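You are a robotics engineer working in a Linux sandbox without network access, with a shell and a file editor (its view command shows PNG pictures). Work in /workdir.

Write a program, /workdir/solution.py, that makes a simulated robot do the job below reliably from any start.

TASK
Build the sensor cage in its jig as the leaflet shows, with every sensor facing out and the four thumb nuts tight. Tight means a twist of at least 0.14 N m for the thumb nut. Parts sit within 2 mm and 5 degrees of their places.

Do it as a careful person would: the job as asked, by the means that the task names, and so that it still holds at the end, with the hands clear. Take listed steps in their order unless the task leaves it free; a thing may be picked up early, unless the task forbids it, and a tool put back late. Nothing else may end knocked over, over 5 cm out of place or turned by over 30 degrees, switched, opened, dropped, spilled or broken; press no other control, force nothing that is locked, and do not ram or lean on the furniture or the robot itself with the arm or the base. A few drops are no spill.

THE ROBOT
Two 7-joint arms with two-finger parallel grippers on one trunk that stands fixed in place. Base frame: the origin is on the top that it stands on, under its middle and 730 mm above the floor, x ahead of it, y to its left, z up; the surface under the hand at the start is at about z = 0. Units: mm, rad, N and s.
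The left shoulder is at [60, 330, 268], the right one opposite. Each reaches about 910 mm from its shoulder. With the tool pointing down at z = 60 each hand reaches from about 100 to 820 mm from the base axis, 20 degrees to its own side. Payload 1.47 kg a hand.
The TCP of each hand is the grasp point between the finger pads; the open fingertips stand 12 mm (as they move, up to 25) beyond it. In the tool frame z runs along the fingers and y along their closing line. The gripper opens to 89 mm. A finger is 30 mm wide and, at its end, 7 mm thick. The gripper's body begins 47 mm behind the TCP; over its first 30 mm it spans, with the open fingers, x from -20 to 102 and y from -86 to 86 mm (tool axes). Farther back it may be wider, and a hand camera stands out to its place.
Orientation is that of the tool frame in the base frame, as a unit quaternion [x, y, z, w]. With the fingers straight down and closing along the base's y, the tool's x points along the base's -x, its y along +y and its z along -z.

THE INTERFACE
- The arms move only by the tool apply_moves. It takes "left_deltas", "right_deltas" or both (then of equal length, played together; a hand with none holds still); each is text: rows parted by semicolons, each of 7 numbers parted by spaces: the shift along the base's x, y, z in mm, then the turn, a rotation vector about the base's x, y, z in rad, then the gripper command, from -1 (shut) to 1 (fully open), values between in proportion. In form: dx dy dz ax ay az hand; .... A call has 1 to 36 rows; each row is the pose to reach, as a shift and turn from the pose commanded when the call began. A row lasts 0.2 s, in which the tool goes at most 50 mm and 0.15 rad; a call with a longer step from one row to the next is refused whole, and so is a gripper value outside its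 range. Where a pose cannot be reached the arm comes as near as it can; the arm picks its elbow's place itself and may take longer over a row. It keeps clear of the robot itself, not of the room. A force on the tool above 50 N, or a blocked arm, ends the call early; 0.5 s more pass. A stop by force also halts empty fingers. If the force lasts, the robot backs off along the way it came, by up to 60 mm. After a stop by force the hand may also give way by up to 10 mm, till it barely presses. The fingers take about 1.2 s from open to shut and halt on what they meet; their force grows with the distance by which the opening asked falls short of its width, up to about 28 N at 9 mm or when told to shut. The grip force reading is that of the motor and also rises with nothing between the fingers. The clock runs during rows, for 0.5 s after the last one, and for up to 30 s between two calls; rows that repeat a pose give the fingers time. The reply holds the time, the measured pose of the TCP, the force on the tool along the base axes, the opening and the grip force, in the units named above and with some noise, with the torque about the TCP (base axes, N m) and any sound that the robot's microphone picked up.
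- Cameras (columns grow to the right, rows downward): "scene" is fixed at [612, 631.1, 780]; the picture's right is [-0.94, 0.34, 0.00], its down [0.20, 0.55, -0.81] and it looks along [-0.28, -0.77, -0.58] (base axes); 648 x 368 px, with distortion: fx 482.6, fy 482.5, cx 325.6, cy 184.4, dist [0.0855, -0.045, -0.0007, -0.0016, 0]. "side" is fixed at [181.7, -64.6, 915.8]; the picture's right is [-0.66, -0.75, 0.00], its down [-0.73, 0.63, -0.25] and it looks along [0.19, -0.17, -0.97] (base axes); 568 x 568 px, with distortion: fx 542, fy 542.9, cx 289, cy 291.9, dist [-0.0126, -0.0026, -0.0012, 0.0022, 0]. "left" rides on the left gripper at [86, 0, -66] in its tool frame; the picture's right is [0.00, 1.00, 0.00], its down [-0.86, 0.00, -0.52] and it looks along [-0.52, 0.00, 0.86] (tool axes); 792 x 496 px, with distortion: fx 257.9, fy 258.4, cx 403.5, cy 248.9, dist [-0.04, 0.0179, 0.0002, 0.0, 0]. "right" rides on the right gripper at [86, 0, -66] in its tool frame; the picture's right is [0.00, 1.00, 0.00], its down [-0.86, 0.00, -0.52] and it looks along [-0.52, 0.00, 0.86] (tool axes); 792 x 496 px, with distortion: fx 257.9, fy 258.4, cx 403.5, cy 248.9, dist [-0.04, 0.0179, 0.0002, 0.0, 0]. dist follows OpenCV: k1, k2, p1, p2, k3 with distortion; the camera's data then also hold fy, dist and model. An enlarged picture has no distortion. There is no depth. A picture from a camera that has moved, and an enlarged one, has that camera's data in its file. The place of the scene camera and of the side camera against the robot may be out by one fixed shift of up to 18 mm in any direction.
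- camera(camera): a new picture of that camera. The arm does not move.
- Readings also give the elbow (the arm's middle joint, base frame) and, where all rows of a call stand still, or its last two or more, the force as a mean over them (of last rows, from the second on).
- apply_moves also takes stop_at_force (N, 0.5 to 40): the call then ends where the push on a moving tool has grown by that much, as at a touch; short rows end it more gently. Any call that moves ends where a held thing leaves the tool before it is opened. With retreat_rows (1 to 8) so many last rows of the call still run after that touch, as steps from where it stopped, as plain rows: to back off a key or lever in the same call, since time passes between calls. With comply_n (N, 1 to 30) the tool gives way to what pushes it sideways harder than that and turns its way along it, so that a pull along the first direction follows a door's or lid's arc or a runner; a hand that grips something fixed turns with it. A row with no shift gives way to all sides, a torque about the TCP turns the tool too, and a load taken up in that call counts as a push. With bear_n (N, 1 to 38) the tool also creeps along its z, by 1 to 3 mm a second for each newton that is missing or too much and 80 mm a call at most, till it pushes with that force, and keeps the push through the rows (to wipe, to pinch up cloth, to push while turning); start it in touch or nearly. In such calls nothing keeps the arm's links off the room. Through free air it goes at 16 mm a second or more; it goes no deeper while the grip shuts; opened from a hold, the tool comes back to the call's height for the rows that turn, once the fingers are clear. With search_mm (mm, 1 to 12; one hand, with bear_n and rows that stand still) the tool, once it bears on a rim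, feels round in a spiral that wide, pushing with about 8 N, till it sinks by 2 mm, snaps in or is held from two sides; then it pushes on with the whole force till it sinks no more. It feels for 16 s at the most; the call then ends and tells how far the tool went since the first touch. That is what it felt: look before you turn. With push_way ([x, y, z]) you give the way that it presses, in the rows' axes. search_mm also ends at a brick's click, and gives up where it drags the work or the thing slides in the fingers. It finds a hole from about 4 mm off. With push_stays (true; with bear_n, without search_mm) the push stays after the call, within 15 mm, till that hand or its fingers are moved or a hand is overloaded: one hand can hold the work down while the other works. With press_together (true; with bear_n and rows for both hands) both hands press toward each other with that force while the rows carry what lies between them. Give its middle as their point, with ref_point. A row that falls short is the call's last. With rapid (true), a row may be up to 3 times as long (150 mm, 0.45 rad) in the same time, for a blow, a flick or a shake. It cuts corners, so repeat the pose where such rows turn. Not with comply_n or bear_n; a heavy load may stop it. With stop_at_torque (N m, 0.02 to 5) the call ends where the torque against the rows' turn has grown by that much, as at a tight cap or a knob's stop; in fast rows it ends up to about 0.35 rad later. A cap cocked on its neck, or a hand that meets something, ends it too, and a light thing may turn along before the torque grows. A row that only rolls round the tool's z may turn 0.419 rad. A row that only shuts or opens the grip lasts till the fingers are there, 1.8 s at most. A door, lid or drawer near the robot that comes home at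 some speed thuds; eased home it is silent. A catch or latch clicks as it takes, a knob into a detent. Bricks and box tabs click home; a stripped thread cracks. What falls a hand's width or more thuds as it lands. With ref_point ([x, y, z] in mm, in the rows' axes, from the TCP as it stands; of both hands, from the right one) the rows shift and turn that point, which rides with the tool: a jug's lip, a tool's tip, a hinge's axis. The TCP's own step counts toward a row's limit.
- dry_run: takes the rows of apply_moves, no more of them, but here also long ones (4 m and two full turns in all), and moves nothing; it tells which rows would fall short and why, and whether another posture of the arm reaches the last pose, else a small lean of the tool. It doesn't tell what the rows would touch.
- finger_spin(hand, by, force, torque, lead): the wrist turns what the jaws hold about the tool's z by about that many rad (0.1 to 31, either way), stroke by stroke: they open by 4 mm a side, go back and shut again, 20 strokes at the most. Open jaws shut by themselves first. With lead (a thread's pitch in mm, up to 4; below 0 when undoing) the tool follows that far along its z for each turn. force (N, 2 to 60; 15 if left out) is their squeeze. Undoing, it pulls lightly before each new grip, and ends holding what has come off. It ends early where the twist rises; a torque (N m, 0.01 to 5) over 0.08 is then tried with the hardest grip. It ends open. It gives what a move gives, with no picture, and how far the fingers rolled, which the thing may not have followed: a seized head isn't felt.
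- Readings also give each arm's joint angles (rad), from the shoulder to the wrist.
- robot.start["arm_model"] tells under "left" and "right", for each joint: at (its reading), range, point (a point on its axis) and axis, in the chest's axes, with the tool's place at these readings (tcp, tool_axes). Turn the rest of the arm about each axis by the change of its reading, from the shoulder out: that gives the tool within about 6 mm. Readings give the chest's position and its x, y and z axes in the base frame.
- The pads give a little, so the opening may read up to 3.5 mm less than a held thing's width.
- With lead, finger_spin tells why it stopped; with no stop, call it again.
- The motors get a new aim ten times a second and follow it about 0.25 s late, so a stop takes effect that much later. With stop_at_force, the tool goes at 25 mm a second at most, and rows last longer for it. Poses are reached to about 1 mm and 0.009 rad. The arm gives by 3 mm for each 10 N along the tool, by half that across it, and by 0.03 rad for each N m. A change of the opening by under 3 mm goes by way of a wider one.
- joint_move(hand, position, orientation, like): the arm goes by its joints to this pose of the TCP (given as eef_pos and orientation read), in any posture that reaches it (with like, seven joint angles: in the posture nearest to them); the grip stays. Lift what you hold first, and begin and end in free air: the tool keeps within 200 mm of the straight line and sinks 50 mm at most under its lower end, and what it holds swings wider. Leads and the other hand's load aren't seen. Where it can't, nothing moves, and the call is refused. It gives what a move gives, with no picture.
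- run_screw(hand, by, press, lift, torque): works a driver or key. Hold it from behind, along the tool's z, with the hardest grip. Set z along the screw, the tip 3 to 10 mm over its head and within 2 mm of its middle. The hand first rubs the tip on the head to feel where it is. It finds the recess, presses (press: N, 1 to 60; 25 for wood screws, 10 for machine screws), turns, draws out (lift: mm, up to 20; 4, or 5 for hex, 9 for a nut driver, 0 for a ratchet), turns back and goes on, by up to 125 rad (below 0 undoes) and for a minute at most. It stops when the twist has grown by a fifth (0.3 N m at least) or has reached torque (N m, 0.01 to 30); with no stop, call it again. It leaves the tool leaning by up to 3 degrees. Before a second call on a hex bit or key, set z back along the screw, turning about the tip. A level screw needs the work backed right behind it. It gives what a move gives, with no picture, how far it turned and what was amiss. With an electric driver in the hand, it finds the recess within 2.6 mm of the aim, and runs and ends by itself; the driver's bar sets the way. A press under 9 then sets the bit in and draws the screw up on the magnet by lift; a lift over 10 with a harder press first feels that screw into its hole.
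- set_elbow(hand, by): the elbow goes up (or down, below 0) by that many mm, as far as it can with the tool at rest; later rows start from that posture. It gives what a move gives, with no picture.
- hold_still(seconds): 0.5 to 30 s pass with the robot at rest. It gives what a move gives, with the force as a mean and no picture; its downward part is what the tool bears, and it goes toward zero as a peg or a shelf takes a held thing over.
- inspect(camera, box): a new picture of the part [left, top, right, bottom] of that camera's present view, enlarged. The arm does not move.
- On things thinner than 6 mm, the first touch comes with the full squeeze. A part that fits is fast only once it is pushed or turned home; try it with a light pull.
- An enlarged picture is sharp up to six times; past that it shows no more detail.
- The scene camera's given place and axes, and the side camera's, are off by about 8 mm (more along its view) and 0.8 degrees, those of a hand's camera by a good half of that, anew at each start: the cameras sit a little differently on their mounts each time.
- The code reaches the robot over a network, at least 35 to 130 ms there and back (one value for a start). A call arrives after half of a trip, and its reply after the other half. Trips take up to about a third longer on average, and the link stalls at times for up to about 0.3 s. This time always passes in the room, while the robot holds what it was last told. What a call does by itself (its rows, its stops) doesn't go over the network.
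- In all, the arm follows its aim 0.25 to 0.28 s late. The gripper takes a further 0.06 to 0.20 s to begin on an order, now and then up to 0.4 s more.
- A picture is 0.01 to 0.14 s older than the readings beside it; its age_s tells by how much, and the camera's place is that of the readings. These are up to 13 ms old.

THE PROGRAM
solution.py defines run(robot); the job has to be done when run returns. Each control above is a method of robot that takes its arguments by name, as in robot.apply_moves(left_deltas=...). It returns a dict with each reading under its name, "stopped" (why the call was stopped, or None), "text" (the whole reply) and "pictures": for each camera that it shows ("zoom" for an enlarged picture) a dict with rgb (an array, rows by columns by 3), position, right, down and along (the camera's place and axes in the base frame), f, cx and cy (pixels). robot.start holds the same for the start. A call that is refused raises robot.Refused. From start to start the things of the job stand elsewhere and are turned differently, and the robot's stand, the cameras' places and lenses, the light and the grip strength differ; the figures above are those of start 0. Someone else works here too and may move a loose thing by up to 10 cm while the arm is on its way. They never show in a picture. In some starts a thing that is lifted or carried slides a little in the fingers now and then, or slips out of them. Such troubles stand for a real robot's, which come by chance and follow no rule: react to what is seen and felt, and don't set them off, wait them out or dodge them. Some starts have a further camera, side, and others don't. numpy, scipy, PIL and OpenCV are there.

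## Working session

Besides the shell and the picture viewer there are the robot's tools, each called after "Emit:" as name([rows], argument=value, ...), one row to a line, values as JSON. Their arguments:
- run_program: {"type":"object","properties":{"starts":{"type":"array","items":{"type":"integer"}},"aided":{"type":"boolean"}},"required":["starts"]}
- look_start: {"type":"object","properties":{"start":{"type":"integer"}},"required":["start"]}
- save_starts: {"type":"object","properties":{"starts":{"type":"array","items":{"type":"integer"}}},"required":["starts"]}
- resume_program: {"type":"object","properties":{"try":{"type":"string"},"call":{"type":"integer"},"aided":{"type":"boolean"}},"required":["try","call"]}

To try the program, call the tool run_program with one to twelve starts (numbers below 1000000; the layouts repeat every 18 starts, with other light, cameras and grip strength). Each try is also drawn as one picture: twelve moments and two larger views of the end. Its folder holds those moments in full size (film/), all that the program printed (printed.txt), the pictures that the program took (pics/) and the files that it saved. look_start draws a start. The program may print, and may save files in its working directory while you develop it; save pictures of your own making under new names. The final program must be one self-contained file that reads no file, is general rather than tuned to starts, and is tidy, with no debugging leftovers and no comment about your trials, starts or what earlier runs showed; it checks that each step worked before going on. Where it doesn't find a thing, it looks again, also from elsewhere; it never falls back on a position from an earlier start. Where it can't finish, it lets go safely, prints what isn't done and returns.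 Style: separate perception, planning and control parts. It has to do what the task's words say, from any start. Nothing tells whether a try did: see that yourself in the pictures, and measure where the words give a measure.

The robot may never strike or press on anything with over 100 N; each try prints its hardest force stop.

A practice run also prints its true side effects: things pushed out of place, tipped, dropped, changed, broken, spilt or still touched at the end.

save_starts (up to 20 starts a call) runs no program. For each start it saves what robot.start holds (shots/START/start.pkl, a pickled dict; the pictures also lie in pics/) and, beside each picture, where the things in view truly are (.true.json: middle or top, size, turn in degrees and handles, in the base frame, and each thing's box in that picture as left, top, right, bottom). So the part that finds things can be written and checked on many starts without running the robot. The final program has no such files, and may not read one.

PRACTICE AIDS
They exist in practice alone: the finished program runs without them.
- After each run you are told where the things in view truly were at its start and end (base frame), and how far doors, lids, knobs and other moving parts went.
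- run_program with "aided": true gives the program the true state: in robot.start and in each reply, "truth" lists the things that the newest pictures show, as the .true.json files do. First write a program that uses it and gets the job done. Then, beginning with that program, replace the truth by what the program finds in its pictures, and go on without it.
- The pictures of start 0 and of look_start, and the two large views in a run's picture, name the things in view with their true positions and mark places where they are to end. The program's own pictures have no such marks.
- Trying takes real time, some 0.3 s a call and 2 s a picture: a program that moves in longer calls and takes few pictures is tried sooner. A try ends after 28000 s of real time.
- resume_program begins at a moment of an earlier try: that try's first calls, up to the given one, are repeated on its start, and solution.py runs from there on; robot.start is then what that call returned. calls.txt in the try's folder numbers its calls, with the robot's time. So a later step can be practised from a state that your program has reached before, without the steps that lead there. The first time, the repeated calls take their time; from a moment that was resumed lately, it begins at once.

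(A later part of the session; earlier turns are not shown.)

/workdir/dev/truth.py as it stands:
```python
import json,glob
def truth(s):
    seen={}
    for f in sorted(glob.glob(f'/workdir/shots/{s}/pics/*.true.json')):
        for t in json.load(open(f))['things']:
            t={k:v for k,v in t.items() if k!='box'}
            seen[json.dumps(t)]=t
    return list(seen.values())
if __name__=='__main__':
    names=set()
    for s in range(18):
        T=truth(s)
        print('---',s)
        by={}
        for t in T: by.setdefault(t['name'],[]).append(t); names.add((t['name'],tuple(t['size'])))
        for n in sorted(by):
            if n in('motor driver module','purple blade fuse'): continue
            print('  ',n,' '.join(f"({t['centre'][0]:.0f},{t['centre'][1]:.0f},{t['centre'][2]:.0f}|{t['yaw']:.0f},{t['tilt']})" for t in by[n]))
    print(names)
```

```bash
cd /workdir/dev; cat src/f_kinematics.py src/g_planner.py
```

```text
# ======================================================================================
# Planning: postures of the arm
# ======================================================================================

def tool_at(position, side):
    """Fingers down, with the camera towards the bearing `side`."""
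    return upright(*position, side) @ pose(rotvec=(math.pi, 0, 0))


def about(axis, angles):
    return Rotation.from_euler(axis, angles[:, None]).as_matrix()


class Kinematics:
    """An arm whose joints, when it stands straight up, turn about z and y by turns."""

    def __init__(self, start, name):
        model = start['arm_model'][name]
        self.rest, self.limits = np.array(model['at']), np.array(model['range'])
        chest = pose(start['chest position'])
        chest[:3, :3] = np.transpose(start['chest axes'])
        self.axes, self.points = unit(np.array(model['axis']) @ chest[:3, :3].T), apply(chest, model['point'])
        self.tool = pose(model['tcp'])
        self.tool[:3, :3] = np.transpose(model['tool_axes'])
        self.tool = chest @ self.tool
        tool, (self.shoulder, _, _, elbow, _, wrist, _) = self.forward(np.zeros(7))
        self.upper_arm, self.forearm, self.hand = elbow - self.shoulder, wrist - elbow, pose(-wrist) @ tool

    def forward(self, angles):
        """The tool's pose, and a point on each joint's axis."""
        T, points = np.eye(4), []
        for axis, point, turn in zip(self.axes, self.points, angles - self.rest):
            points.append(apply(T, point))
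            T = T @ turn_about(point, axis * turn)
        return T @ self.tool, np.array(points)

    def postures(self, target):
        """Joint angles, elbows and wrists for a pose of the tool, in small steps of the last joint."""
        q7 = np.tile(np.linspace(*self.limits[6], 360), 2)
        hand = target[:3, :3] @ self.hand[:3, :3].T @ about('z', -q7)
        wrists = target[:3, 3] - hand @ self.hand[:3, 3]
        reach = np.einsum('nji,nj->ni', hand, wrists - self.shoulder)
        upper, fore = (complex(link[2], link[0]) for link in (self.upper_arm, self.forearm))
        in_hand = reach[:, 2] + 1j * reach[:, 0]
        with np.errstate(invalid='ignore'):
            bend = np.arccos(((reach ** 2).sum(1) - abs(upper) ** 2 - abs(fore) ** 2) / (2 * abs(upper * fore)))
            q4 = np.angle(upper / fore) + bend
            in_forearm = upper * np.exp(-1j * q4) + fore
            q6 = wrap(np.repeat([1, -1], 360) * np.arccos(in_forearm.real / np.abs(in_hand)) - np.angle(in_hand))
            q5 = np.arctan2(-reach[:, 1] / in_forearm.imag, (in_hand * np.exp(1j * q6)).imag / in_forearm.imag)
        good = np.isfinite(q5)
        if not good.any():
            return np.zeros((0, 7)), np.zeros((0, 3)), np.zeros((0, 3))
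        q4, q5, q6, q7 = q4[good], q5[good], q6[good], q7[good]
        R = hand[good] @ about('y', -q6) @ about('z', -q5) @ about('y', -q4)
        sign = -np.sign(R[:, 2, 0])
        q1, q3 = np.arctan2(sign * R[:, 1, 2], sign * R[:, 0, 2]), np.arctan2(sign * R[:, 2, 1], -sign * R[:, 2, 0])
        q2 = sign * np.arccos(np.clip(R[:, 2, 2], -1, 1))
        return np.c_[q1, q2, q3, q4, q5, q6, q7], self.shoulder + R @ self.upper_arm, wrists[good]

    def room(self, angles):
        """How far each joint is from the nearer end of its range."""
        return np.minimum(angles - self.limits[:, 0], self.limits[:, 1] - angles)

    def bearing(self, point):
        return math.atan2(point[1] - self.shoulder[1], point[0] - self.shoulder[0])

    def outward(self, point, radius):
        """The point, pushed away from the column to at least that radius."""
        reach = (point - self.shoulder) * (1, 1, 0)
        return point + reach * max(0.0, radius / np.linalg.norm(reach) - 1)


# ======================================================================================
# Planning: ways of the hand
# ======================================================================================

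PALM = Shape(palm_solids(), 12).points
NO_LOAD = np.zeros((0, 3))
WRIST_RADIUS = 80.0
STROKE = 1.6            # how far the hand turns in one stroke on a nut


@functools.lru_cache(None)
def finger_points(opening):
    return Shape(finger_solids(opening, LIGHT), 5).points


def drawn_back(tool, distance):
    return tool @ pose((0, 0, -distance))


def wrist_side(angles):
    """The way the wrist is bent, which can only change while the hand is empty."""
    return np.sign(angles[..., 5])


def crowding(clearance, berth):
    """The cost of coming nearer to something than `berth`; infinite at a touch."""
    return np.where(clearance < 0.5, math.inf, 3 * np.clip(1 - clearance / berth, 0, 1) ** 2)


class Space:
    """Keeps the arm off known things, and its bulk from the room beyond the work."""

    def __init__(self, kinematics):
        self.arm = kinematics
        self.own_body = [cone(*kinematics.shoulder[:2], 0, 330, 62, 62, sides=16), cone(0, 0, 0, 500, 45, 45, sides=12)]
        self.middle = kinematics.shoulder * (1, 1, 0) + (280, 100, 0)
        self.things, self.failed = [], []

    @property
    def hub(self):
        """A place where the wrist has room to turn all round."""
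        return self.arm.outward(self.middle, 300)

    def vantage(self, point):
        """The place nearest to the point over which the hand can turn all round."""
        excess = np.clip((point - self.middle) * (1, -1, 0), 0, None) * (1, -1, 0)
        return self.arm.outward(point - excess * max(0.0, 1 - 130 / (self.beyond(point) + 1e-6)), 250)

    @property
    def top(self):
        return max([BOLT_TOP] + [solid.edges[..., 2].max() for solid in self.things])

    def over(self, tool, load=NO_LOAD):
        """The pose raised straight up till hand and load clear all things."""
        hand = apply(tool, np.vstack([PALM, finger_points(30)]))[:, 2].min() - 45
        return raised(tool, max(0.0, self.top - apply(tool, load)[:, 2].min(initial=hand + 22) + 22))

    def beyond(self, points):
        """How far the points lie past the middle of the work, ahead and to the arm's own side."""
        return np.linalg.norm(np.clip((points - self.middle) * (1, -1, 0), 0, None), axis=-1)

    def near(self, points, margin):
        centre = points.mean(0)
        reach = np.linalg.norm(points - centre, axis=1).max() + margin
        return [solid for solid in self.things if np.linalg.norm(solid.centre - centre) < reach + solid.radius]

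    def risk(self, tool, opening=30):
        """The cost of having the hand at this pose."""
        palm, fingers = apply(tool, PALM), apply(tool, finger_points(opening))
        cost = (max(0, self.beyond(palm).max() - 230) / 50) ** 2 + crowding(palm[:, 2].min() - 8, 25)
        cost += crowding(min(solid.distance(palm).min() for solid in self.own_body), 40) + crowding(fingers[:, 2].min() + 4, 1)
        cost += crowding(min([solid.distance(palm).min() - 3 for solid in self.near(palm, 18)], default=99), 15)
        cost += crowding(min([solid.distance(fingers).min() for solid in self.near(fingers, 6)], default=99), 6)
        return cost + sum(8 for other in self.failed if np.abs((inverse(other) @ tool - np.eye(4)) * (1, 1, 1, 0.01)).max() < 0.15)

    def strains(self, tool):
        """The postures for this pose of the tool, and how awkward each is."""
        angles, elbows, wrists = self.arm.postures(tool)
        room = self.arm.room(angles)
        good = (room.min(1) > 0.02) & (angles[:, 4] > -2)
        angles, elbows, wrists, room = angles[good], elbows[good], wrists[good], room[good]
        inside = elbows[:, 1] - self.arm.shoulder[1]
        cost = (((inside - np.clip(inside, min(10, self.middle[1] - self.arm.shoulder[1] - 100), 110)) / 45) ** 2
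                + 0.7 * angles[:, 2] ** 2 + 0.7 * angles[:, 4] ** 2 + 40 * np.clip(-0.95 - angles[:, 1], 0, None) ** 2
                + 40 * np.sum(np.clip(0.25 - room, 0, None) ** 2, 1) + 3 * np.clip(0.5 - room[:, 6], 0, None)
                + (np.clip(self.beyond(wrists) + WRIST_RADIUS - 260, 0, None) / 30) ** 2
                + crowding(wrists[:, 2] - WRIST_RADIUS - 10, 40))
        if len(wrists) and wrists[:, 2].min() < self.top + WRIST_RADIUS + 20:
            for solid in self.things:
                cost += crowding(solid.distance(wrists) - WRIST_RADIUS, 20)
        return angles[cost < 40], cost[cost < 40]

    def visit(self, poses, start, wrist=None):
        """(cost, first joint angles) for going through the poses in one posture, coming from `start`."""
        angles, cost = self.strains(poses[0])
        if wrist is not None:
            cost = np.where(wrist_side(angles) == wrist, cost, math.inf)
        for tool in poses[1:]:
            later, strain = self.strains(tool)
            if not len(later) or not len(angles):
                return math.inf, None
            jump = np.abs(angles[:, None, :6] - later[:, :6]).max(2)
            jump = np.maximum(jump, np.abs(angles[:, None, 6] - later[:, 6]) / 2.5)
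            cost = np.maximum(cost, (strain + jump ** 2 + np.where(jump > 1.1, math.inf, 0)).min(1))
        cost = cost + 0.15 * np.abs(angles[:, 6] - start[6]) + 0.5 * np.abs(angles[:, 4] - start[4])
        return (cost.min(), angles[cost.argmin()]) if cost.min(initial=math.inf) < math.inf else (math.inf, None)

    def is_clear(self, postures, load):
        """Whether the way by the joints keeps as clear of everything as its ends do."""
        body, measures = np.vstack([PALM, finger_points(30)[::5], load]), []
        for start, end in zip(postures, postures[1:]):
            for angles in np.linspace(start, end, 12):
                tool, joints = self.arm.forward(angles)
                points = apply(tool, body)
                measures.append((280 - max(self.beyond(points).max(), self.beyond(joints[5]) + WRIST_RADIUS),
                                 min(solid.distance(points).min() for solid in self.own_body) - 25,
                                 points[:, 2].min() - self.top - 20))
        return bool((np.min(measures, 0) > np.minimum(np.minimum(measures[0], measures[-1]), 0) - 5).all())

    def routes(self, start, goal, load):
        """Lists of postures to go through on the way, the shortest first. Detours lead towards the hub."""
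        over_hub = tool_at(self.hub + 280 * Z, self.arm.bearing(self.hub))
        hubs = [self.visit([over_hub], np.zeros(7), wrist_side(end))[1] for end in (start, goal)]
        for shares in ((0, 0), (0.4, 0), (0, 0.4), (0.4, 0.4), (1, 0), (0, 1), (1, 1)):
            route = [np.r_[(end + share * (hub - end))[:6], end[6]]
                     for end, hub, share in zip((start, goal), hubs, shares) if share]
            if shares == (1, 1) or (wrist_side(start) == wrist_side(goal) and self.is_clear([start, *route, goal], load)):
                yield route

    def looks(self, tool, start, best_turn):
        """Two (pose, joint angles) with the camera swung to either side of where it is at this pose."""
        chosen = []
        for sign in (-1, 1):
            options = []
            for turn in (0.35, 0.7, 1.1, 1.5, 2.0):
                look = self.over(tool @ upright(0, 0, 0, sign * turn))
                cost, angles = self.visit([look], start)
                options.append((cost + self.risk(look) + 2 * (turn - best_turn) ** 2, look, angles))
            chosen.append(min(options, key=first))
        return [(look, angles) for cost, look, angles in chosen if cost < math.inf]


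# ======================================================================================
# Planning: where to take hold of a part, and where to take it
# ======================================================================================

class Pickup(NamedTuple):
    cost: float
    tool: np.ndarray = None
    pinch: Pinch = None
    angles: np.ndarray = None


class Delivery(NamedTuple):
    cost: float
    part: np.ndarray = None     # the pose in which the part is to end
    seat: int = None            # the number of its seat, or None if it is only set aside
    short: float = 0.0          # how far above that pose the fingers have to let go
    angles: np.ndarray = None


LEANS = (0.0, 0.3, -0.3, 0.55, -0.55, 0.8, -0.8, -1.05)     # above zero: towards the camera
BACK_OFF = 50.0
REGRASP_COST = 7.0


def grasps(kind, part):
    """Ways to take hold of the part from above, as they would be with nothing else around."""
    floor = apply(part, kind.shape.points)[:, 2].min()
    highest = max(apply(part, pinch.point)[2] for pinch in kind.pinches)
    for pinch in kind.pinches:
        point, closing = apply(part, pinch.point), part[:3, :3] @ pinch.closing
        down = unit(closing * closing[2] - Z)
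        if down[2] > -0.35 or point[2] < highest - 30:
            continue
        depth = min(pinch.depth, (point[2] - floor - pinch.floor - abs(closing[2]) * (pinch.opening / 2 + 4)) / -down[2])
        for across, lean in itertools.product((closing, -closing), LEANS if depth > 0 else ()):
            frame = np.vstack([np.c_[np.cross(across, down), across, down, point], (0, 0, 0, 1)])
            sin, cos = abs(math.sin(lean)), math.cos(lean)
            from_corner = min(PAD_WIDTH / 2, depth / (sin + cos)) if lean else PAD_WIDTH / 2
            on_pad = np.array((np.sign(lean) * (PAD_WIDTH / 2 - from_corner), 0,
                               finger_reach(pinch.width) - (depth - from_corner * sin) / cos))
            cost = pinch.cost + 4 * abs(lean) + 6 * abs(closing[2]) + (highest - point[2]) / 6
            yield Pickup(cost, frame @ pose(rotvec=(0, -lean, 0)) @ pose(-on_pad), pinch)


def stops_from(rest):
    """How often a part that was set aside like this may be set aside again."""
    return 0 if is_upright(rest) else 1


class Planner:
    """Brings a part to a seat, or first sets it aside in a pose from which that is easier."""

    def __init__(self, space, kind, seats, spots):
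        self.space, self.kind = space, kind
        self.seats = [Delivery(0, seating, number) for number, seat in seats.items() for seating in kind.seatings(seat)]
        self.rests = [Delivery(REGRASP_COST + cost, rest) for cost, spot in spots for rest in kind.rests(spot)]
        self.onward_costs = {}

    def pickups(self, part, start):
        """The pickups that work, roughly the best first."""
        space, own = self.space, placed(self.kind.stand_in, part)
        for grasp in sorted(grasps(self.kind, part), key=first):
            body = apply(grasp.tool, np.vstack([PALM, finger_points(grasp.pinch.opening)]))
            cost = space.risk(grasp.tool, grasp.pinch.opening) + crowding(min(solid.distance(body).min() for solid in own), 1)
            for wrist in (1, -1) if cost < math.inf else ():
                effort, angles = space.visit([space.over(drawn_back(grasp.tool, BACK_OFF)), grasp.tool], start, wrist)
                if angles is not None:
                    yield grasp.cost, grasp._replace(cost=grasp.cost + cost + effort, angles=angles)

    def easiest(self, part, start):
        best = Pickup(math.inf)
        for least, pickup in self.pickups(part, start):
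            if least > best.cost:
                break
            best = min(best, pickup, key=first)
        return best

    def delivery(self, part, tool, pinch, start, limit=math.inf, stops=2):
        """The best place for a part held like this, if there is one that costs less than the limit."""
        space, best, hold = self.space, Delivery(limit), inverse(tool) @ part
        load = self.kind.bounds(hold)
        for target in self.seats + [rest for rest in self.rests if stops_from(rest.part) < stops]:
            goal = target.part @ inverse(hold)
            cost = target.cost + gap(goal, tool) / 200 + 3 * math.acos(np.clip(-goal[2, 2], -1, 1))
            if cost > best.cost or goal[2, 2] > -0.4:
                continue
            short, poses = 0.0, [goal]
            if target.seat is not None and isinstance(self.kind, Nut):
                poses.append(goal @ upright(0, 0, 0, STROKE))
                cost += math.inf if tilt_of(goal) > 0.08 else 0
            elif target.seat is not None and pinch.width == PANEL_WIDTH:
                short = BOLT_TOP + 5 - apply(goal, finger_points(pinch.opening))[:, 2].min()
                poses = [raised(goal, short)]
                cost += math.inf if short > self.kind.entry - 20 else 0
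            for tool_pose in poses:
                cost += space.risk(tool_pose, pinch.opening) / len(poses) if cost < best.cost else 0
            if cost < best.cost:
                effort, angles = space.visit([space.over(goal, load), *poses], start, wrist_side(start))
                cost += effort
                cost += self.onward(target.part, angles) if cost < best.cost and target.seat is None else 0
                if cost < best.cost:
                    best = target._replace(cost=cost, short=short, angles=angles)
        return best

    def onward(self, rest, start):
        """What it will cost to go on from a pose in which the part is set aside."""
        key = (np.round(rest[:3, 3]) if is_upright(rest) else rest).tobytes()
        if key not in self.onward_costs:
            self.onward_costs[key] = self.plan(rest, start, 40, stops_from(rest))[0]
        return self.onward_costs[key]

    def plan(self, part, start, limit=math.inf, stops=2):
        """(cost, pickup) of the best way to go on with this part; the pickup is None if there is none."""
        best = (limit, None)
        for least, pickup in self.pickups(part, start):
            if least > best[0] - 1:
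                break
            if pickup.cost > best[0] - 1:
                continue
            delivery = self.delivery(part, pickup.tool, pickup.pinch, pickup.angles, best[0] - pickup.cost, stops)
            if delivery.part is not None:
                best = pickup.cost + delivery.cost, pickup
        return best
```

```bash
cd /workdir/dev; cat src/h_control.py src/i_task.py; cat dbg.py nospin.py build.sh
```

```text
# ======================================================================================
# Control
# ======================================================================================

NUT_TORQUE = 0.22       # N m, well above the 0.14 asked for


class Dropped(Trouble):
    """The part has left the fingers."""


def between(start, end, share):
    T = pose(rotvec=rotvec_of(end @ inverse(start)) * share) @ start
    T[:3, 3] = start[:3, 3] + (end[:3, 3] - start[:3, 3]) * share
    return T


class Hand:
    """One arm with its gripper. `aim` is the pose commanded, `pose` the one measured."""

    MOST_ROWS = 36
    WIDEST = 89.0

    def __init__(self, robot, name):
        self.robot, self.name = robot, name
        self.command, self.held_width, self.trail = 1.0, None, []
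        self.note(robot.start)

    def note(self, reply, aim=None):
        """Takes over the readings of a reply."""
        def reading(key):
            return np.array(reply[f'{self.name}_{key}'], float)

        self.pose = pose(reading('eef_pos'), Rotation.from_quat(reading('orientation')).as_rotvec())
        self.aim = self.pose if aim is None or reply['stopped'] else aim
        self.angles, self.opening = reading('joint angles'), float(reading('width'))
        self.force = reading('mean force' if f'{self.name}_mean force' in reply else 'contact_force')
        self.squeeze, self.stopped = float(reading('grasp_force')), reply['stopped']
        self.trail.append(self.pose[:3, 3])
        if self.held_width is not None and (self.opening < 0.45 * self.held_width or self.squeeze < 6
                                            or 'left the tool' in (self.stopped or '')):
            self.held_width = None
            raise Dropped('it slipped out of the fingers')

    def rows(self, poses):
        rows = [[*(T[:3, 3] - self.aim[:3, 3]), *rotvec_of(T @ inverse(self.aim)), self.command] for T in poses]
        return {f'{self.name}_deltas': '; '.join(' '.join(f'{value:.4f}' for value in row) for row in rows)}

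    def follow(self, poses, **options):
        """Goes through the poses, one a row. Tells whether nothing stopped it."""
        for start in range(0, len(poses), self.MOST_ROWS):
            part = poses[start:start + self.MOST_ROWS]
            self.note(self.robot.apply_moves(**self.rows(part), **options), part[-1])
            if self.stopped:
                return False
        return True

    def move(self, target, step=30.0, **options):
        """Goes straight there, `step` mm a row."""
        count = math.ceil(max(np.linalg.norm(target[:3, 3] - self.aim[:3, 3]) / step,
                              np.linalg.norm(rotvec_of(target @ inverse(self.aim))) / 0.13, 1))
        return self.follow([between(self.aim, target, (k + 1) / count) for k in range(count)] + [target], **options)

    def reach(self, target):
        """Goes straight there through what should be free air, gently enough to feel if it is not."""
        if not self.move(target, 20, stop_at_force=8) or np.linalg.norm(self.pose[:3, 3] - target[:3, 3]) > 4:
            raise Trouble('the hand did not get through')

    def swing(self, target, angles):
        """Goes by the joints."""
        reply = self.robot.joint_move(hand=self.name, position=[float(v) for v in target[:3, 3]],
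                                      orientation=[float(v) for v in Rotation.from_matrix(target[:3, :3]).as_quat()],
                                      like=[float(v) for v in angles])
        self.note(reply, target)
        if self.stopped:
            raise Trouble(f'the arm was {self.stopped}')

    def screw(self, by):
        """Turns a nut stroke by stroke, and ends open. Tells whether it has come tight."""
        self.held_width = None
        self.note(self.robot.finger_spin(hand=self.name, by=by, force=15, torque=NUT_TORQUE,
                                         lead=math.copysign(THREAD_PITCH, by)))
        return 'torque asked for' in (self.stopped or '')

    def set_opening(self, opening):
        """The fingers go there with the next move."""
        self.command, self.held_width = 2 * opening / self.WIDEST - 1, None

    def open(self, opening):
        self.set_opening(opening)
        self.follow([self.aim] * 3)

    def grip(self, width):
        """Shuts on a thing of that width."""
        self.open(0)
        if abs(self.opening - width) > min(3.0, 0.6 * width) or self.squeeze < 8:
            raise Trouble('the fingers did not shut on it')
        self.held_width = self.opening


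# ======================================================================================
# The job
# ======================================================================================

class Builder:
    ATTEMPTS = 10       # for each part

    def __init__(self, robot):
        self.robot = robot
        self.hand, self.idle_hand = Hand(robot, 'right'), Hand(robot, 'left')
        self.arm = Kinematics(robot.start, 'right')
        self.eye, self.space = Eye(robot, self.hand), Space(self.arm)
        self.kinds = [Post(), Panel(), Lid(), Nut()]
        self.jig, self.spots = None, []
        self.loose = {kind: [] for kind in self.kinds}
        self.fitted = {kind: {} for kind in self.kinds}
        self.load = NO_LOAD

    # ---------------------------------------------------------------- what is where

    def free_seats(self, kind):
        return {number: seat for number, seat in enumerate(kind.seats(self.jig)) if number not in self.fitted[kind]}

    def stand_ins(self, but):
        """Rough solids for the known parts, but for the one whose middle is there."""
        return [solid for kind in self.kinds
                for part in (*self.loose[kind][:len(self.free_seats(kind))], *self.fitted[kind].values())
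                if np.linalg.norm(kind.middle(part) - but) > 14 for solid in placed(kind.stand_in, part)]

    def scenery(self, kind, part):
        middle = kind.middle(part)
        return [solid for solid in self.stand_ins(middle) if np.linalg.norm(solid.centre - middle) < 130]

    def planner(self, kind, part):
        """A planner for this part, among all the others."""
        self.space.things = placed(JIG_STAND_IN, self.jig) + self.stand_ins(kind.middle(part))
        return Planner(self.space, kind, self.free_seats(kind), self.spots)

    # ---------------------------------------------------------------- getting about

    def rise(self):
        clear = self.space.over(self.hand.aim, self.load)
        if clear[2, 3] > self.hand.aim[2, 3] + 4:
            self.hand.move(clear)

    def travel(self, target, angles):
        self.rise()
        for route in self.space.routes(self.hand.angles, angles, self.load) if angles is not None else ():
            with contextlib.suppress(self.robot.Refused):
                for waypoint in route:
                    self.hand.swing(self.arm.forward(waypoint)[0], waypoint)
                return self.hand.swing(target, angles)
        raise Trouble('the arm found no way there')

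    def release(self, opening):
        self.hand.open(opening)
        self.load = NO_LOAD
        self.hand.move(drawn_back(self.hand.aim, BACK_OFF))

    def get_ready(self):
        """Parks the left hand in front of its own shoulder, and brings the right one over the work."""
        left, right, other_arm = self.idle_hand, self.hand, Kinematics(self.robot.start, 'left')
        left.move(pose(other_arm.shoulder * (1, 1, 0) + (290, 0, 330))
                  @ upright(0, 0, 0, -other_arm.bearing(left.pose[:3, 3])) @ pose(rotvec=rotvec_of(left.pose)), 45)
        right.open(4)
        angles = np.r_[self.space.visit([tool_at(self.space.hub + 320 * Z, 0)], right.angles)[1][:6], right.angles[6]]
        right.swing(self.arm.forward(angles)[0], angles)

    # ---------------------------------------------------------------- looking round

    def ring(self, centre, height, bearings):
        """Takes the hand over a place, with the camera at each bearing from straight out."""
        for bearing in sorted(bearings, key=lambda bearing: bearing * np.sign(self.hand.angles[6])):
            target = tool_at((*centre[:2], height), self.arm.bearing(centre) + bearing)
            self.travel(target, self.space.visit([target], self.hand.angles)[1])
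            yield bearing

    def look_round(self, centre, height=310, bearings=np.arange(-2.5, 2.6, 1.0)):
        return [self.eye.wide() for _ in self.ring(centre, height, bearings)]

    def take_stock(self, views):
        top = TopView(views, self.jig[:2, 3] - (380, 340), self.jig[:2, 3] + (250, 380), 2.0)
        self.spots = free_spots(top, self.jig, self.arm.shoulder)
        for kind in self.kinds:
            self.loose[kind] = [guess for guess in kind.guesses(top) if gap(guess, self.jig) > 70]

    def find_jig(self):
        eye, space = self.eye, self.space
        views = self.look_round(space.hub, bearings=(-2.1, 0, 2.1))
        seen = sight_jig(views, space.hub, 280)
        space.middle = seen[0][1][:3, 3]
        views = self.look_round(self.space.hub)
        wide, sightings = zip(*sight_jig(views, space.middle, 110))
        self.jig, eye.mount, support = calibrate(wide, sightings[0], eye.mount, (4, 3, 2, 1.5), sightings)
        outline = apply(self.jig, list(itertools.product((-56, 56), (-56, 56), (SOCKET_FLOOR, BOLT_TOP))))
        close = []
        for height, bearings in ((260, (-1, 1)), (175, (-2, 0, 2))):
            close += [eye.close(outline) for _ in self.ring(self.arm.outward(self.jig[:3, 3], 240), height, bearings)]
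        self.jig, eye.mount, support = calibrate(close, self.jig, eye.mount, (2, 1, 0.6, 0.4))
        for view in views:
            view.mount = eye.mount
        self.take_stock(views)

    def examine(self, kind, guess):
        """Looks closely from two sides. Gives the part's pose and the views, or None if it is not there."""
        pickup = self.planner(kind, guess).easiest(guess, self.hand.angles)
        if pickup.tool is None:
            return None
        views = []
        for look in self.space.looks(drawn_back(pickup.tool, BACK_OFF), pickup.angles, kind.look_turn):
            self.travel(*look)
            views.append(self.eye.close(kind.bounds(guess, kind.slack + 4)))
        if not views:
            return None
        scenery = self.scenery(kind, guess)
        part = scan(views, kind.shape, kind.variants(guess), kind.slack, 1.2, scenery)
        part, support = fit(views, kind.shape, part, kind.spread, (2.5, 1.5, 1, 0.6), scenery)
        if isinstance(kind, Panel) and sensor_evidence(views, part) < 0:
            part = part @ upright(0, 0, 0, math.pi)
        return (part, views) if support > 0.45 else None

    def find(self, kind):
        for _ in range(2):
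            while self.loose[kind]:
                found = self.examine(kind, self.loose[kind].pop(0))
                if found:
                    return found
            self.take_stock(self.look_round(self.space.hub))
        raise Trouble(f'no {kind.name} found')

    # ---------------------------------------------------------------- picking

    def pick(self, kind, part, views, pickup):
        """Takes up the part; gives its pose in the tool's frame."""
        hand, pinch, scenery = self.hand, pickup.pinch, self.scenery(kind, part)
        hold = inverse(pickup.tool) @ straightened(part, pinch.point)
        self.travel(self.space.over(drawn_back(pickup.tool, BACK_OFF)), pickup.angles)
        hand.set_opening(pinch.opening)
        hand.reach(drawn_back(pickup.tool, BACK_OFF))
        view = self.eye.close(kind.bounds(part, 6))
        if fit([view], kind.shape, part, np.array(kind.spread) / 3, (2.5, 1.2, 0.6), scenery)[1] < 0.3:
            raise Trouble(f'the {kind.name} is no longer there')
        part = fit(views + [view], kind.shape, part, np.array(kind.spread) / 2, (2, 1, 0.6), scenery)[0]
        part = straightened(part, pinch.point)
        grasp = part @ inverse(hold)
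        hand.move(drawn_back(grasp, BACK_OFF - 10))
        hand.move(grasp, 4, stop_at_force=6)
        if np.linalg.norm(hand.pose[:3, 3] - grasp[:3, 3]) > 4:
            raise Trouble('the fingers met something')
        hand.grip(pinch.width)
        hold = squeezed(inverse(hand.pose) @ part, pinch)
        self.load = kind.bounds(hold)
        hand.move(raised(hand.aim, 20), 4)
        self.rise()
        return self.in_hand(kind, hold)

    def in_hand(self, kind, hold):
        """The part's pose in the tool's frame, corrected if it has moved in the fingers."""
        view = self.eye.close(kind.bounds(self.hand.pose @ hold, 10))
        part, support = fit([view], kind.shape, view.tool @ hold, (2, 0.5, 3, 0.01, 0.05, 0.01), (4, 2, 1, 0.6), frame=view.tool)
        seen = inverse(view.tool) @ part
        return seen if np.linalg.norm(seen[:3, 3] - hold[:3, 3]) > 1.2 else hold

    # ---------------------------------------------------------------- placing

    def set_down(self, goal):
        self.hand.reach(raised(goal, 12))
        self.hand.move(raised(goal, -4), 1.5, stop_at_force=4)

    def insert(self, kind, hold, delivery):
        hand = self.hand
        hand.reach(raised(delivery.part @ inverse(hold), kind.entry + 10))
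        hold = self.in_hand(kind, hold)
        goal = delivery.part @ inverse(hold)
        across = goal[:3, 1]
        for a, b in [(0, 0), (0, 0.6), (0, -0.6), (1, 0), (-1, 0), (0, 1.2), (0, -1.2), (2, 0), (-2, 0)]:
            aim = pose(a * np.cross(across, Z) + b * across) @ goal
            hand.move(raised(aim, kind.entry + 4), 3)
            hand.move(raised(aim, kind.entry - 6), 0.7, stop_at_force=5)
            if isinstance(kind, Nut):
                return
            if hand.pose[2, 3] - goal[2, 3] < kind.entry - 4:
                break
        else:
            raise Trouble(f'the {kind.name} does not go in')
        if kind.entry > 20:
            hand.move(raised(aim, delivery.short or 8), 4, stop_at_force=12)
        if not delivery.short:
            hand.move(raised(aim, -4), 1, stop_at_force=10)

    def tighten(self):
        self.hand.set_opening(Nut.pinches[0].opening)
        if not any(self.hand.screw(31) for _ in range(SPINS)):
            raise Trouble('the thumb nut does not come tight')

    def deliver(self, kind, planner, hold, pinch):
        delivery = planner.delivery(self.hand.pose @ hold, self.hand.pose, pinch, self.hand.angles)
        if delivery.part is None:
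            raise Trouble('nowhere to put it')
        goal = delivery.part @ inverse(hold)
        self.travel(self.space.over(goal, self.load), delivery.angles)
        if delivery.seat is None:
            self.set_down(goal)
        else:
            self.insert(kind, hold, delivery)
            if isinstance(kind, Nut):
                self.tighten()
        self.release(pinch.opening)
        return delivery

    def advance(self, kind):
        part, views = self.find(kind)
        planner = self.planner(kind, part)
        pickup = planner.plan(straightened(part, kind.middle(np.eye(4))), self.hand.angles)[1]
        if pickup is None:
            raise Trouble(f'no way to carry the {kind.name}')
        hold = self.pick(kind, part, views, pickup)
        delivery = self.deliver(kind, planner, hold, pickup.pinch)
        if delivery.seat is None:
            self.loose[kind].insert(0, delivery.part)
        else:
            self.examine(kind, delivery.part)
            self.fitted[kind][delivery.seat] = delivery.part

    def build(self):
        self.get_ready()
        self.find_jig()
        for kind in self.kinds:
            troubles = 0
            while self.free_seats(kind) and troubles < 3:
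                try:
                    self.advance(kind)
                except Trouble as trouble:
                    print(kind.name, trouble)
                    troubles += 1
                    self.hand.open(30)
                    self.load = NO_LOAD
                    self.take_stock(self.look_round(self.space.hub))


SPINS = 6


def run(robot):
    Builder(robot).build()


# ---------------------------------------------------------------- dev only
import time as _time, pickle as _pickle, sys as _sys, traceback as _tb
np.set_printoptions(precision=2, suppress=True, linewidth=220)
_LOG = []
_N = [0]; _LIMIT = 5000
def _log(*a):
    _LOG.append(' '.join(str(x) for x in a))
    with open('log.txt', 'a') as f: f.write(_LOG[-1] + '\n')
def _p(T):
    return f'{T[:3,3]} yaw {math.degrees(yaw_of(T)):.1f} up {np.degrees(T[:2,2]*np.sign(T[2,2]))}'
def _who():
    return '>'.join(f.name for f in _tb.extract_stack()[:-2] if f.name in _NAMES)
_NAMES = {n for n in dir(Builder) if not n.startswith('__')} - {'build'}
class _Spy:
    def __init__(s, robot): s._r = robot; s.start = robot.start; s.Refused = robot.Refused
    def __getattr__(s, name):
        def call(**kw):
            opts = {k: v for k, v in kw.items() if not k.endswith('deltas') and k not in ('hand', 'camera', 'orientation', 'like', 'position')}
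            try: r = getattr(s._r, name)(**kw)
            except s._r.Refused as e:
                _log('--', name, 'REFUSED', _who(), e, np.array(kw.get('position', 0)), np.array(kw.get('like', 0))); raise
            _N[0] += 1
            if _N[0] > _LIMIT: raise RuntimeError('limit')
            if name == 'dry_run': _log(_N[0], name, r['text'][:200]); return r
            if name in ('camera', 'inspect'):
                for p in r['pictures'].values(): p['n'] = _N[0]
                _log(_N[0], name, _who()); return r
            f = r.get('right_mean force', r['right_contact_force'])
            head = r['text'].split('time:')[0].strip().replace('\n', ' ')[:400]
            if name == 'finger_spin': head = ' | '.join(l for l in r['text'].split('\n') if not l.startswith(('left', 'right_', 'chest', 'time')))[:500]
            extra = [l for l in r['text'].split('\n') if 'sound' in l.lower() or 'heard' in l.lower()]
            _log(_N[0], f"{r['time']:.0f}s", name[:5], _who(), opts or '', np.array(r['right_eef_pos']), 'F', np.array(f), 'T', np.array(r['right_ft_torque']),
                 'w', r['right_width'], r['right_grasp_force'], 'el', int(r['right_elbow'][1]), np.array(r['right_joint angles']) if name == 'joint_move' else '', r['stopped'] or '', head, *extra)
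            return r
        return call
_View = View.__init__
def _vi(s, picture, *a): _View(s, picture, *a); s.n = picture.get('n', 0)
View.__init__ = _vi
def _overlay(view, shape, T, scenery):
    im = view.rgb[:, :, ::-1].astype(np.float32); im = (255 * (im / 255) ** 0.7).astype(np.uint8).copy()
    m = EdgeMatch(view, shape, T, view.camera, 0.6, scenery)
    if len(m.points):
        for a, w, k in zip(view.project(apply(T, m.points)), m.weights, np.abs(m.misfit(T, view.camera))):
            cv2.circle(im, tuple(np.round(a).astype(int)), 2, (0, 255, 0) if w > .1 and k < .3 else (0, 0, 255), -1)
    return im
_fit = fit; _K = [0]
def fit(views, shape, guess, spread, reaches, scenery=(), frame=None):
    T, sup = _fit(views, shape, guess, spread, reaches, scenery, frame)
    D = inverse(guess) @ T; _K[0] += 1
    if frame is not None:
        A, B = inverse(frame) @ guess, inverse(frame) @ T; D = B @ inverse(A); D[:3, 3] = B[:3, 3] - A[:3, 3]
    name = {id(POST): 'post', id(PANEL): 'panel', id(LID): 'lid', id(NUT): 'nut', id(JIG): 'jig'}.get(id(shape), 'other')
    _log('   FIT', _K[0], name, _who(), [v.n for v in views], _p(T), 'moved', D[:3, 3], np.degrees(rotvec_of(D)), f'sup {sup:.2f}')
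    cv2.imwrite(f'fit{_K[0]:03d}.jpg', np.hstack([_overlay(v, shape, T, scenery)[:496] for v in views[-3:]]), [cv2.IMWRITE_JPEG_QUALITY, 80])
    return T, sup
_cal = calibrate
def calibrate(views, *a):
    J, M, sup = _cal(views, *a)
    _log('   CAL', len(views), _p(J), 'mount', M[:3, 3], np.degrees(rotvec_of(M)), f'sup {sup:.2f}')
    _pickle.dump((J, M), open('cal.pkl', 'wb'))
    return J, M, sup
_se = sensor_evidence
def sensor_evidence(views, panel):
    e = _se(views, panel); _log('   SENSOR', round(float(e), 3)); return e
_plan = Planner.plan
def plan(s, part, start, limit=math.inf, stops=2):
    t = _time.time(); c, p = _plan(s, part, start, limit, stops)
    if stops == 2: _log('   PLAN', round(float(c), 2), *([round(float(p.cost), 2), _p(p.tool), 'w', p.pinch.width, p.pinch.point, p.angles] if p else []), f'{_time.time()-t:.0f}s')
    return c, p
Planner.plan = plan
_del = Planner.delivery
def delivery(s, part, tool, pinch, start, *a):
    d = _del(s, part, tool, pinch, start, *a)
    if not a and d.part is not None: _log('   DELIVER', round(float(d.cost), 2), 'seat', d.seat, d.part[:3, 3], 'z', d.part[:3, 2], 'tool', _p(d.part @ inverse(part) @ tool), d.angles, d.short or '')
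    return d
Planner.delivery = delivery
_Trouble = Trouble.__init__
def _ti(s, *a): _Trouble(s, *a); _log('   TROUBLE', _who(), *a)
Trouble.__init__ = _ti
_run = run
def run(robot):
    t = _time.time()
    try: _run(_Spy(robot))
    except Exception:
        _log(_tb.format_exc()); print(_tb.format_exc()[-400:])
    print('real', round(_time.time() - t), 's; cpu', round(_time.process_time()), 'troubles', sum('TROUBLE' in l for l in _LOG))
def _tighten(self):
    self.hand.set_opening(Nut.pinches[0].opening)
    self.hand.screw(5)
Builder.tighten = _tighten
#!/bin/bash
# usage: build.sh [extra files]
cd /workdir/dev; cat src/[a-z]_*.py "$@" > /workdir/solution.py; python -m py_compile /workdir/solution.py
```

```bash
cd /workdir/dev; cat hunt.py drops.py lib.py x5.py; cat fake.py; cat lg
```

```text
from drops import *
KINDS={k.name:k for k in (Post(),Panel(),Lid(),Nut())}
def guesses(kind,top):
    if isinstance(kind,Post):
        G=[(s,upright(x,y,h-5,yaw)@pose(rotvec=(0,QUARTER,0))@pose(-38*Z),(7,4,7,.08,.25,.15)) for h in (15,25) for s,x,y,yaw in search_lying_posts(top,h,4)]
        return G+[(s,upright(x,y,4,yaw),(6,6,5,.03,.03,.3)) for s,x,y,_ in search_posts(top,5) for yaw in turns(QUARTER,30)]
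    if isinstance(kind,Panel):
        return [(s,upright(x,y,h,yaw)@pose(rotvec=(QUARTER,0,0))@pose(-35*Z),(3,7,3,.25,.05,.25)) for h in (5,18) for s,x,y,yaw in search_flat_panels(top,h,3)]
    return [(s,upright(x,y,6,yaw),(4,4,8,.2,.2,.04)) for s,x,y,yaw in search_lid(top,2)]
if __name__=='__main__':
  D=all_drops()
  for i in map(int,sys.argv[1:]):
    d=D[i]; kind=KINDS[d['kind']]; V=views_of(d); t0=time.time()
    centre=np.mean([v.tool[:3,3] for v in V],0)
    T=[t for t in d['truth'] if t['name']==d['kind']]
    top=TopView(V,centre[:2]-250,centre[:2]+250,2.0); G=guesses(kind,top)
    print('==',i,d['kind'],[(t['centre'],t['tilt']) for t in T],f'{time.time()-t0:.0f}s')
    for s,g,spread in G:
        sc,S=scan(V,kind.shape,g,spread)
        P,sup=fit(V,kind.shape,S,(2,2,3,.06,.06,.1),(2,1.2),frame=S@pose(kind.middle(np.eye(4))))
        e=[min(np.linalg.norm(kind.middle(Q)-t['centre']) for t in T) for Q in (g,S,P)]
        print(f'   {s:.2f} scan {sc:.2f} sup {sup:.2f}',kind.middle(P).round(),f'tilt {math.degrees(tilt_of(P)):.0f} err',np.round(e,1),'*'*int(e[2]<3.5))
    print(f'   {time.time()-t0:.0f}s',flush=True)
from lib import *
def load(run):
    D=pickle.load(open(f'/workdir/runs/{run}/drops.pkl','rb')); V=runviews(run)
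    for d in D:
        d['run']=run; d['views']=[View(loadpic(V[n]),4,d['mount']) for n in d['views']]
    return D
def all_drops():
    import os
    if os.path.exists('/tmp/drops.pkl'):
        D=pickle.load(open('/tmp/drops.pkl','rb'))
    else:
        D=[]
        for r in sorted(glob.glob('/workdir/runs/*/drops.pkl')):
            run=r.split('/')[-2]; V=runviews(run)
            for d in pickle.load(open(r,'rb')):
                d['run']=run; d['files']=[V[n] for n in d['views']]; D.append(d)
        pickle.dump(D,open('/tmp/drops.pkl','wb'))
    return D
def views_of(d): return [View(loadpic(f),4,d['mount']) for f in d['files']]
if __name__=='__main__':
    D=all_drops(); print(len(D)); print(D[0]['truth'][:3])
    last={}
    for i,d in enumerate(D):
        T=[t for t in d['truth'] if t['name']==d['kind']]
        T.sort(key=lambda t:np.linalg.norm(np.array(t['centre'][:2])-d['at'][:2]))
        print(i,d['run'][-3:],d['kind'],d['at'].round(),[(t['centre'],t['size']) for t in T[:1]])
import glob, json, sys, time, pickle
_src=''.join(open(f).read() for f in sorted(glob.glob('/workdir/dev/src/[a-z]_*.py')))
exec(compile(_src,'src','exec'))
sys.path.insert(0,'/workdir/dev')
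from truth import truth
from vis import loadpic, sheet
np.set_printoptions(precision=2,suppress=True,linewidth=170)
JIGS={s:(336,-150) for s in range(18)}
JIGS.update({0:(336,-250),8:(336,-350),10:(336,-350),11:(286,-300),12:(286,-300),13:(236,-350),17:(336,-250)})
def overlay(view,shape,T,reach=1,scenery=(),scale=1,gain=1):
    im=cv2.resize(np.clip(view.rgb[:,:,::-1]*float(gain),0,255).astype(np.uint8),None,fx=scale,fy=scale,interpolation=cv2.INTER_CUBIC)
    m=EdgeMatch(view,shape,T,view.camera,reach,scenery)
    uv=view.project(apply(T,m.points)); e=np.abs(m.misfit(T,view.camera))
    for a,w,k in zip(uv,m.weights,e):
        cv2.circle(im,tuple(np.round((a+.5)*scale-.5).astype(int)),1,(0,255,0) if w>.1 and k<.3 else (0,0,255),-1)
    return im
def runviews(run):
    """log number -> picture path"""
    R=f'/workdir/runs/{run}/'
    ns=[int(l.split()[0]) for l in open(R+'log.txt') if len(l.split())>1 and l.split()[1] in('inspect','camera')]
    fs=sorted((f for f in glob.glob(R+'pics/*.png') if not f.split('/')[-1].startswith('000')),key=lambda f:int(f.split('/')[-1].split('_')[0]))
    if len(ns)!=len(fs): print('mismatch',len(ns),len(fs))
    return dict(zip(ns[::-1],fs[::-1]))
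def _x(robot):
    """drop parts on purpose and photograph where they land"""
    b = Builder(robot); b.get_ready(); b.find_jig()
    rng = np.random.default_rng(int(abs(b.hand.pose[0, 3] * 1000 + b.eye.mount[0, 3] * 1e6)))
    post, panel, lid, nut = b.kinds
    data = []
    for kind in (nut, nut, nut, lid, panel, panel, post, post):
        try:
            part, views = b.find(kind)
            planner = b.planner(kind, part)
            pickup = planner.easiest(straightened(part, kind.middle(np.eye(4))), b.hand.angles)
            hold = b.pick(kind, part, views, pickup)
            if rng.random() < 0.4:
                to = b.hand.aim.copy(); to[:2, 3] += (b.space.hub[:2] - to[:2, 3]) * rng.uniform(0.15, 0.7)
                b.hand.move(to)
            b.hand.open(pickup.pinch.opening)
        except Trouble:
            b.hand.open(30)
        b.load = NO_LOAD
        at = b.hand.pose[:3, 3].copy()
        b.hand.set_opening(4); b.hand.move(raised(b.hand.aim, 20))
        try: views = b.look_round(b.space.vantage(at), 240)
        except Trouble: continue
        r = robot.camera(camera='right'); r2 = robot.camera(camera='scene')
        truth = {json.dumps(t.get('middle', t.get('centre'))): t for t in r.get('truth', []) + r2.get('truth', [])}
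        data.append(dict(kind=kind.name, at=at, views=[v.n for v in views], truth=list(truth.values()), jig=b.jig, mount=b.eye.mount,
                         loose={k.name: list(v) for k, v in b.loose.items()}))
        _pickle.dump(data, open('drops.pkl', 'wb'))
import json
_run = _x
# offline check of planning over all layouts, from the true places
from lib import *
class R:
    Refused=RuntimeError
def builder(s):
    R.start=pickle.load(open(f'/workdir/shots/{s}/start.pkl','rb'))
    b=Builder(R); b.jig=upright(*JIGS[s]); b.space.middle=b.jig[:3,3]
    T=truth(s)
    for k in b.kinds:
        h={'corner post':38,'sensor panel':35,'slip ring panel':17,'thumb nut':6}[k.name]
        b.loose[k]=[upright(t['centre'][0],t['centre'][1],t['centre'][2]-h,math.radians(t['yaw'])) for t in T if t['name']==k.name]
    b.spots=[(0,b.jig@upright(140,0))]
    b.hand.angles=np.array([0,-.5,0,2.6,0,1,0])
    return b
if __name__=='__main__':
  for s in map(int,sys.argv[1:]):
    b=builder(s); t0=time.time(); out=[]
    for k in b.kinds:
        out.append('|')
        while b.loose[k]:
            part=b.loose[k].pop(0); P=b.planner(k,part)
            c,p=P.plan(part,b.hand.angles)
            if p is None: out.append(f'FAIL{part[:2,3]}'); continue
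            d=P.delivery(part,p.tool,p.pinch,p.angles)
            e=P.easiest(part,b.hand.angles)
            n=len(b.space.looks(drawn_back(e.tool,BACK_OFF),e.angles,k.look_turn))
            a0,a1=p.angles,d.angles; load=k.bounds(inverse(p.tool)@part)
            up=b.space.visit([b.space.over(p.tool,load)],a0)[1]
            h=len(next(b.space.routes(up if up is not None else a0,a1,load)))
            if d.seat is None: b.loose[k].insert(0,d.part)
            else: b.fitted[k][d.seat]=d.part
            out.append(f"{c:.1f}{'F'*int(a0[4]>2)}{'f'*int(a1[4]>2)}{'L'*round(tilt_of(p.tool)/.27)}{'h'*h}{'!'*(2-n)}{'S'*(d.seat is None)}{'j'*int(min(a0[1],a1[1])<-1.15)}")
            b.hand.angles=a1
    print(s,*out,f'{time.time()-t0:.0f}s',flush=True)
#!/bin/bash
# usage: lg run_dir from to [extra exclude]
awk -v a=$2 -v b=$3 '/^[0-9]/{n=$1} n>=a&&n<=b' /workdir/runs/$1/log.txt | grep -v " inspect \| camera ${4:+\|$4}" | sed -E 's/ +/ /g; s/\[ /[/g; s/ \]/]/g; s/; the commanded pose.*//; s/\(right hand\): the force on the tool changed by as much as was asked/F/; s/\{.stop_at_force.: ([0-9.]+)\}/sf\1/; s/>go_to>travel//' | cut -c1-${W:-200}
```

View /workdir/start0/pics/000_side.png

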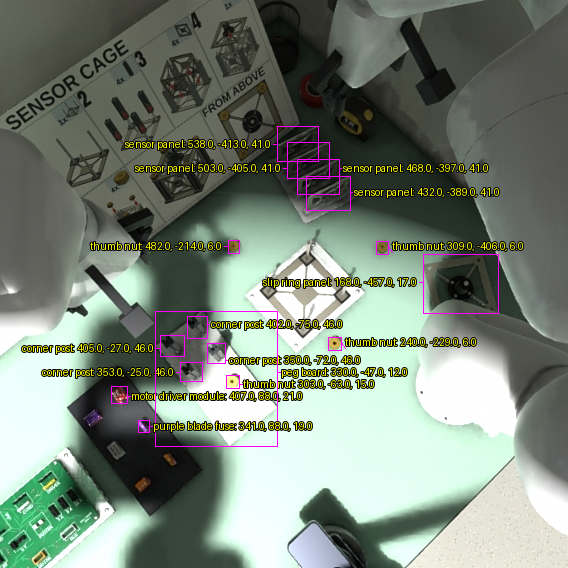

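```bash
cd /workdir; ls runs | tr '\n' ' '; ls runs/016* | head -30; cat dev/truth.py; cat dev/m.py; cd dev; git status --short | head; git log --oneline | head -5
```

```text
002_start4 003_start4 004_start4 005_start4 006_start4 007_start11 008_start0 008_start1 008_start10 008_start2 008_start22 008_start23 008_start24 008_start25 008_start26 008_start27 008_start29 008_start3 009_start13 010_start13 010_start4 011_start4 012_start13 013_start100 013_start101 013_start102 013_start103 013_start104 013_start105 013_start106 013_start107 013_start108 013_start109 013_start110 013_start111 014_start106 015_start13 016_start12 016_start13 016_start4 017_start112 017_start113 017_start114 017_start115 017_start116 017_start117 runs/016_start12:
cal.pkl
calls.txt
film
film.png
fit001.jpg
fit002.jpg
fit003.jpg
fit004.jpg
fit005.jpg
fit006.jpg
fit007.jpg
fit008.jpg
fit009.jpg
fit010.jpg
fit011.jpg
fit012.jpg
fit013.jpg
fit014.jpg
fit015.jpg
fit016.jpg
fit017.jpg
fit018.jpg
fit019.jpg
fit020.jpg
fit021.jpg
fit022.jpg
fit023.jpg
fit024.jpg
fit025.jpg
import json,glob
def truth(s):
    seen={}
    for f in sorted(glob.glob(f'/workdir/shots/{s}/pics/*.true.json')):
        for t in json.load(open(f))['things']:
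            t={k:v for k,v in t.items() if k!='box'}
            seen[json.dumps(t)]=t
    return list(seen.values())
if __name__=='__main__':
    names=set()
    for s in range(18):
        T=truth(s)
        print('---',s)
        by={}
        for t in T: by.setdefault(t['name'],[]).append(t); names.add((t['name'],tuple(t['size'])))
        for n in sorted(by):
            if n in('motor driver module','purple blade fuse'): continue
            print('  ',n,' '.join(f"({t['centre'][0]:.0f},{t['centre'][1]:.0f},{t['centre'][2]:.0f}|{t['yaw']:.0f},{t['tilt']})" for t in by[n]))
    print(names)
#!/usr/bin/env python3
# usage: m.py cols scale files...
import sys,cv2,numpy as np,os
cols=int(sys.argv[1]); sc=float(sys.argv[2]); T=[]
for f in sys.argv[3:]:
    im=cv2.imread(f)
    if sc!=1: im=cv2.resize(im,None,fx=sc,fy=sc,interpolation=cv2.INTER_AREA)
    cv2.putText(im,os.path.basename(f)[:-4],(5,16),0,0.5,(0,255,255),1)
    T.append(im)
h=max(t.shape[0] for t in T); w=max(t.shape[1] for t in T)
T=[np.pad(t,((0,h-t.shape[0]),(0,w-t.shape[1]),(0,0))) for t in T]
while len(T)%cols: T.append(np.zeros_like(T[0]))
cv2.imwrite('/workdir/dev/v.png',np.vstack([np.hstack(T[i:i+cols]) for i in range(0,len(T),cols)]))bash: git: command not found
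bash: git: command not found
```

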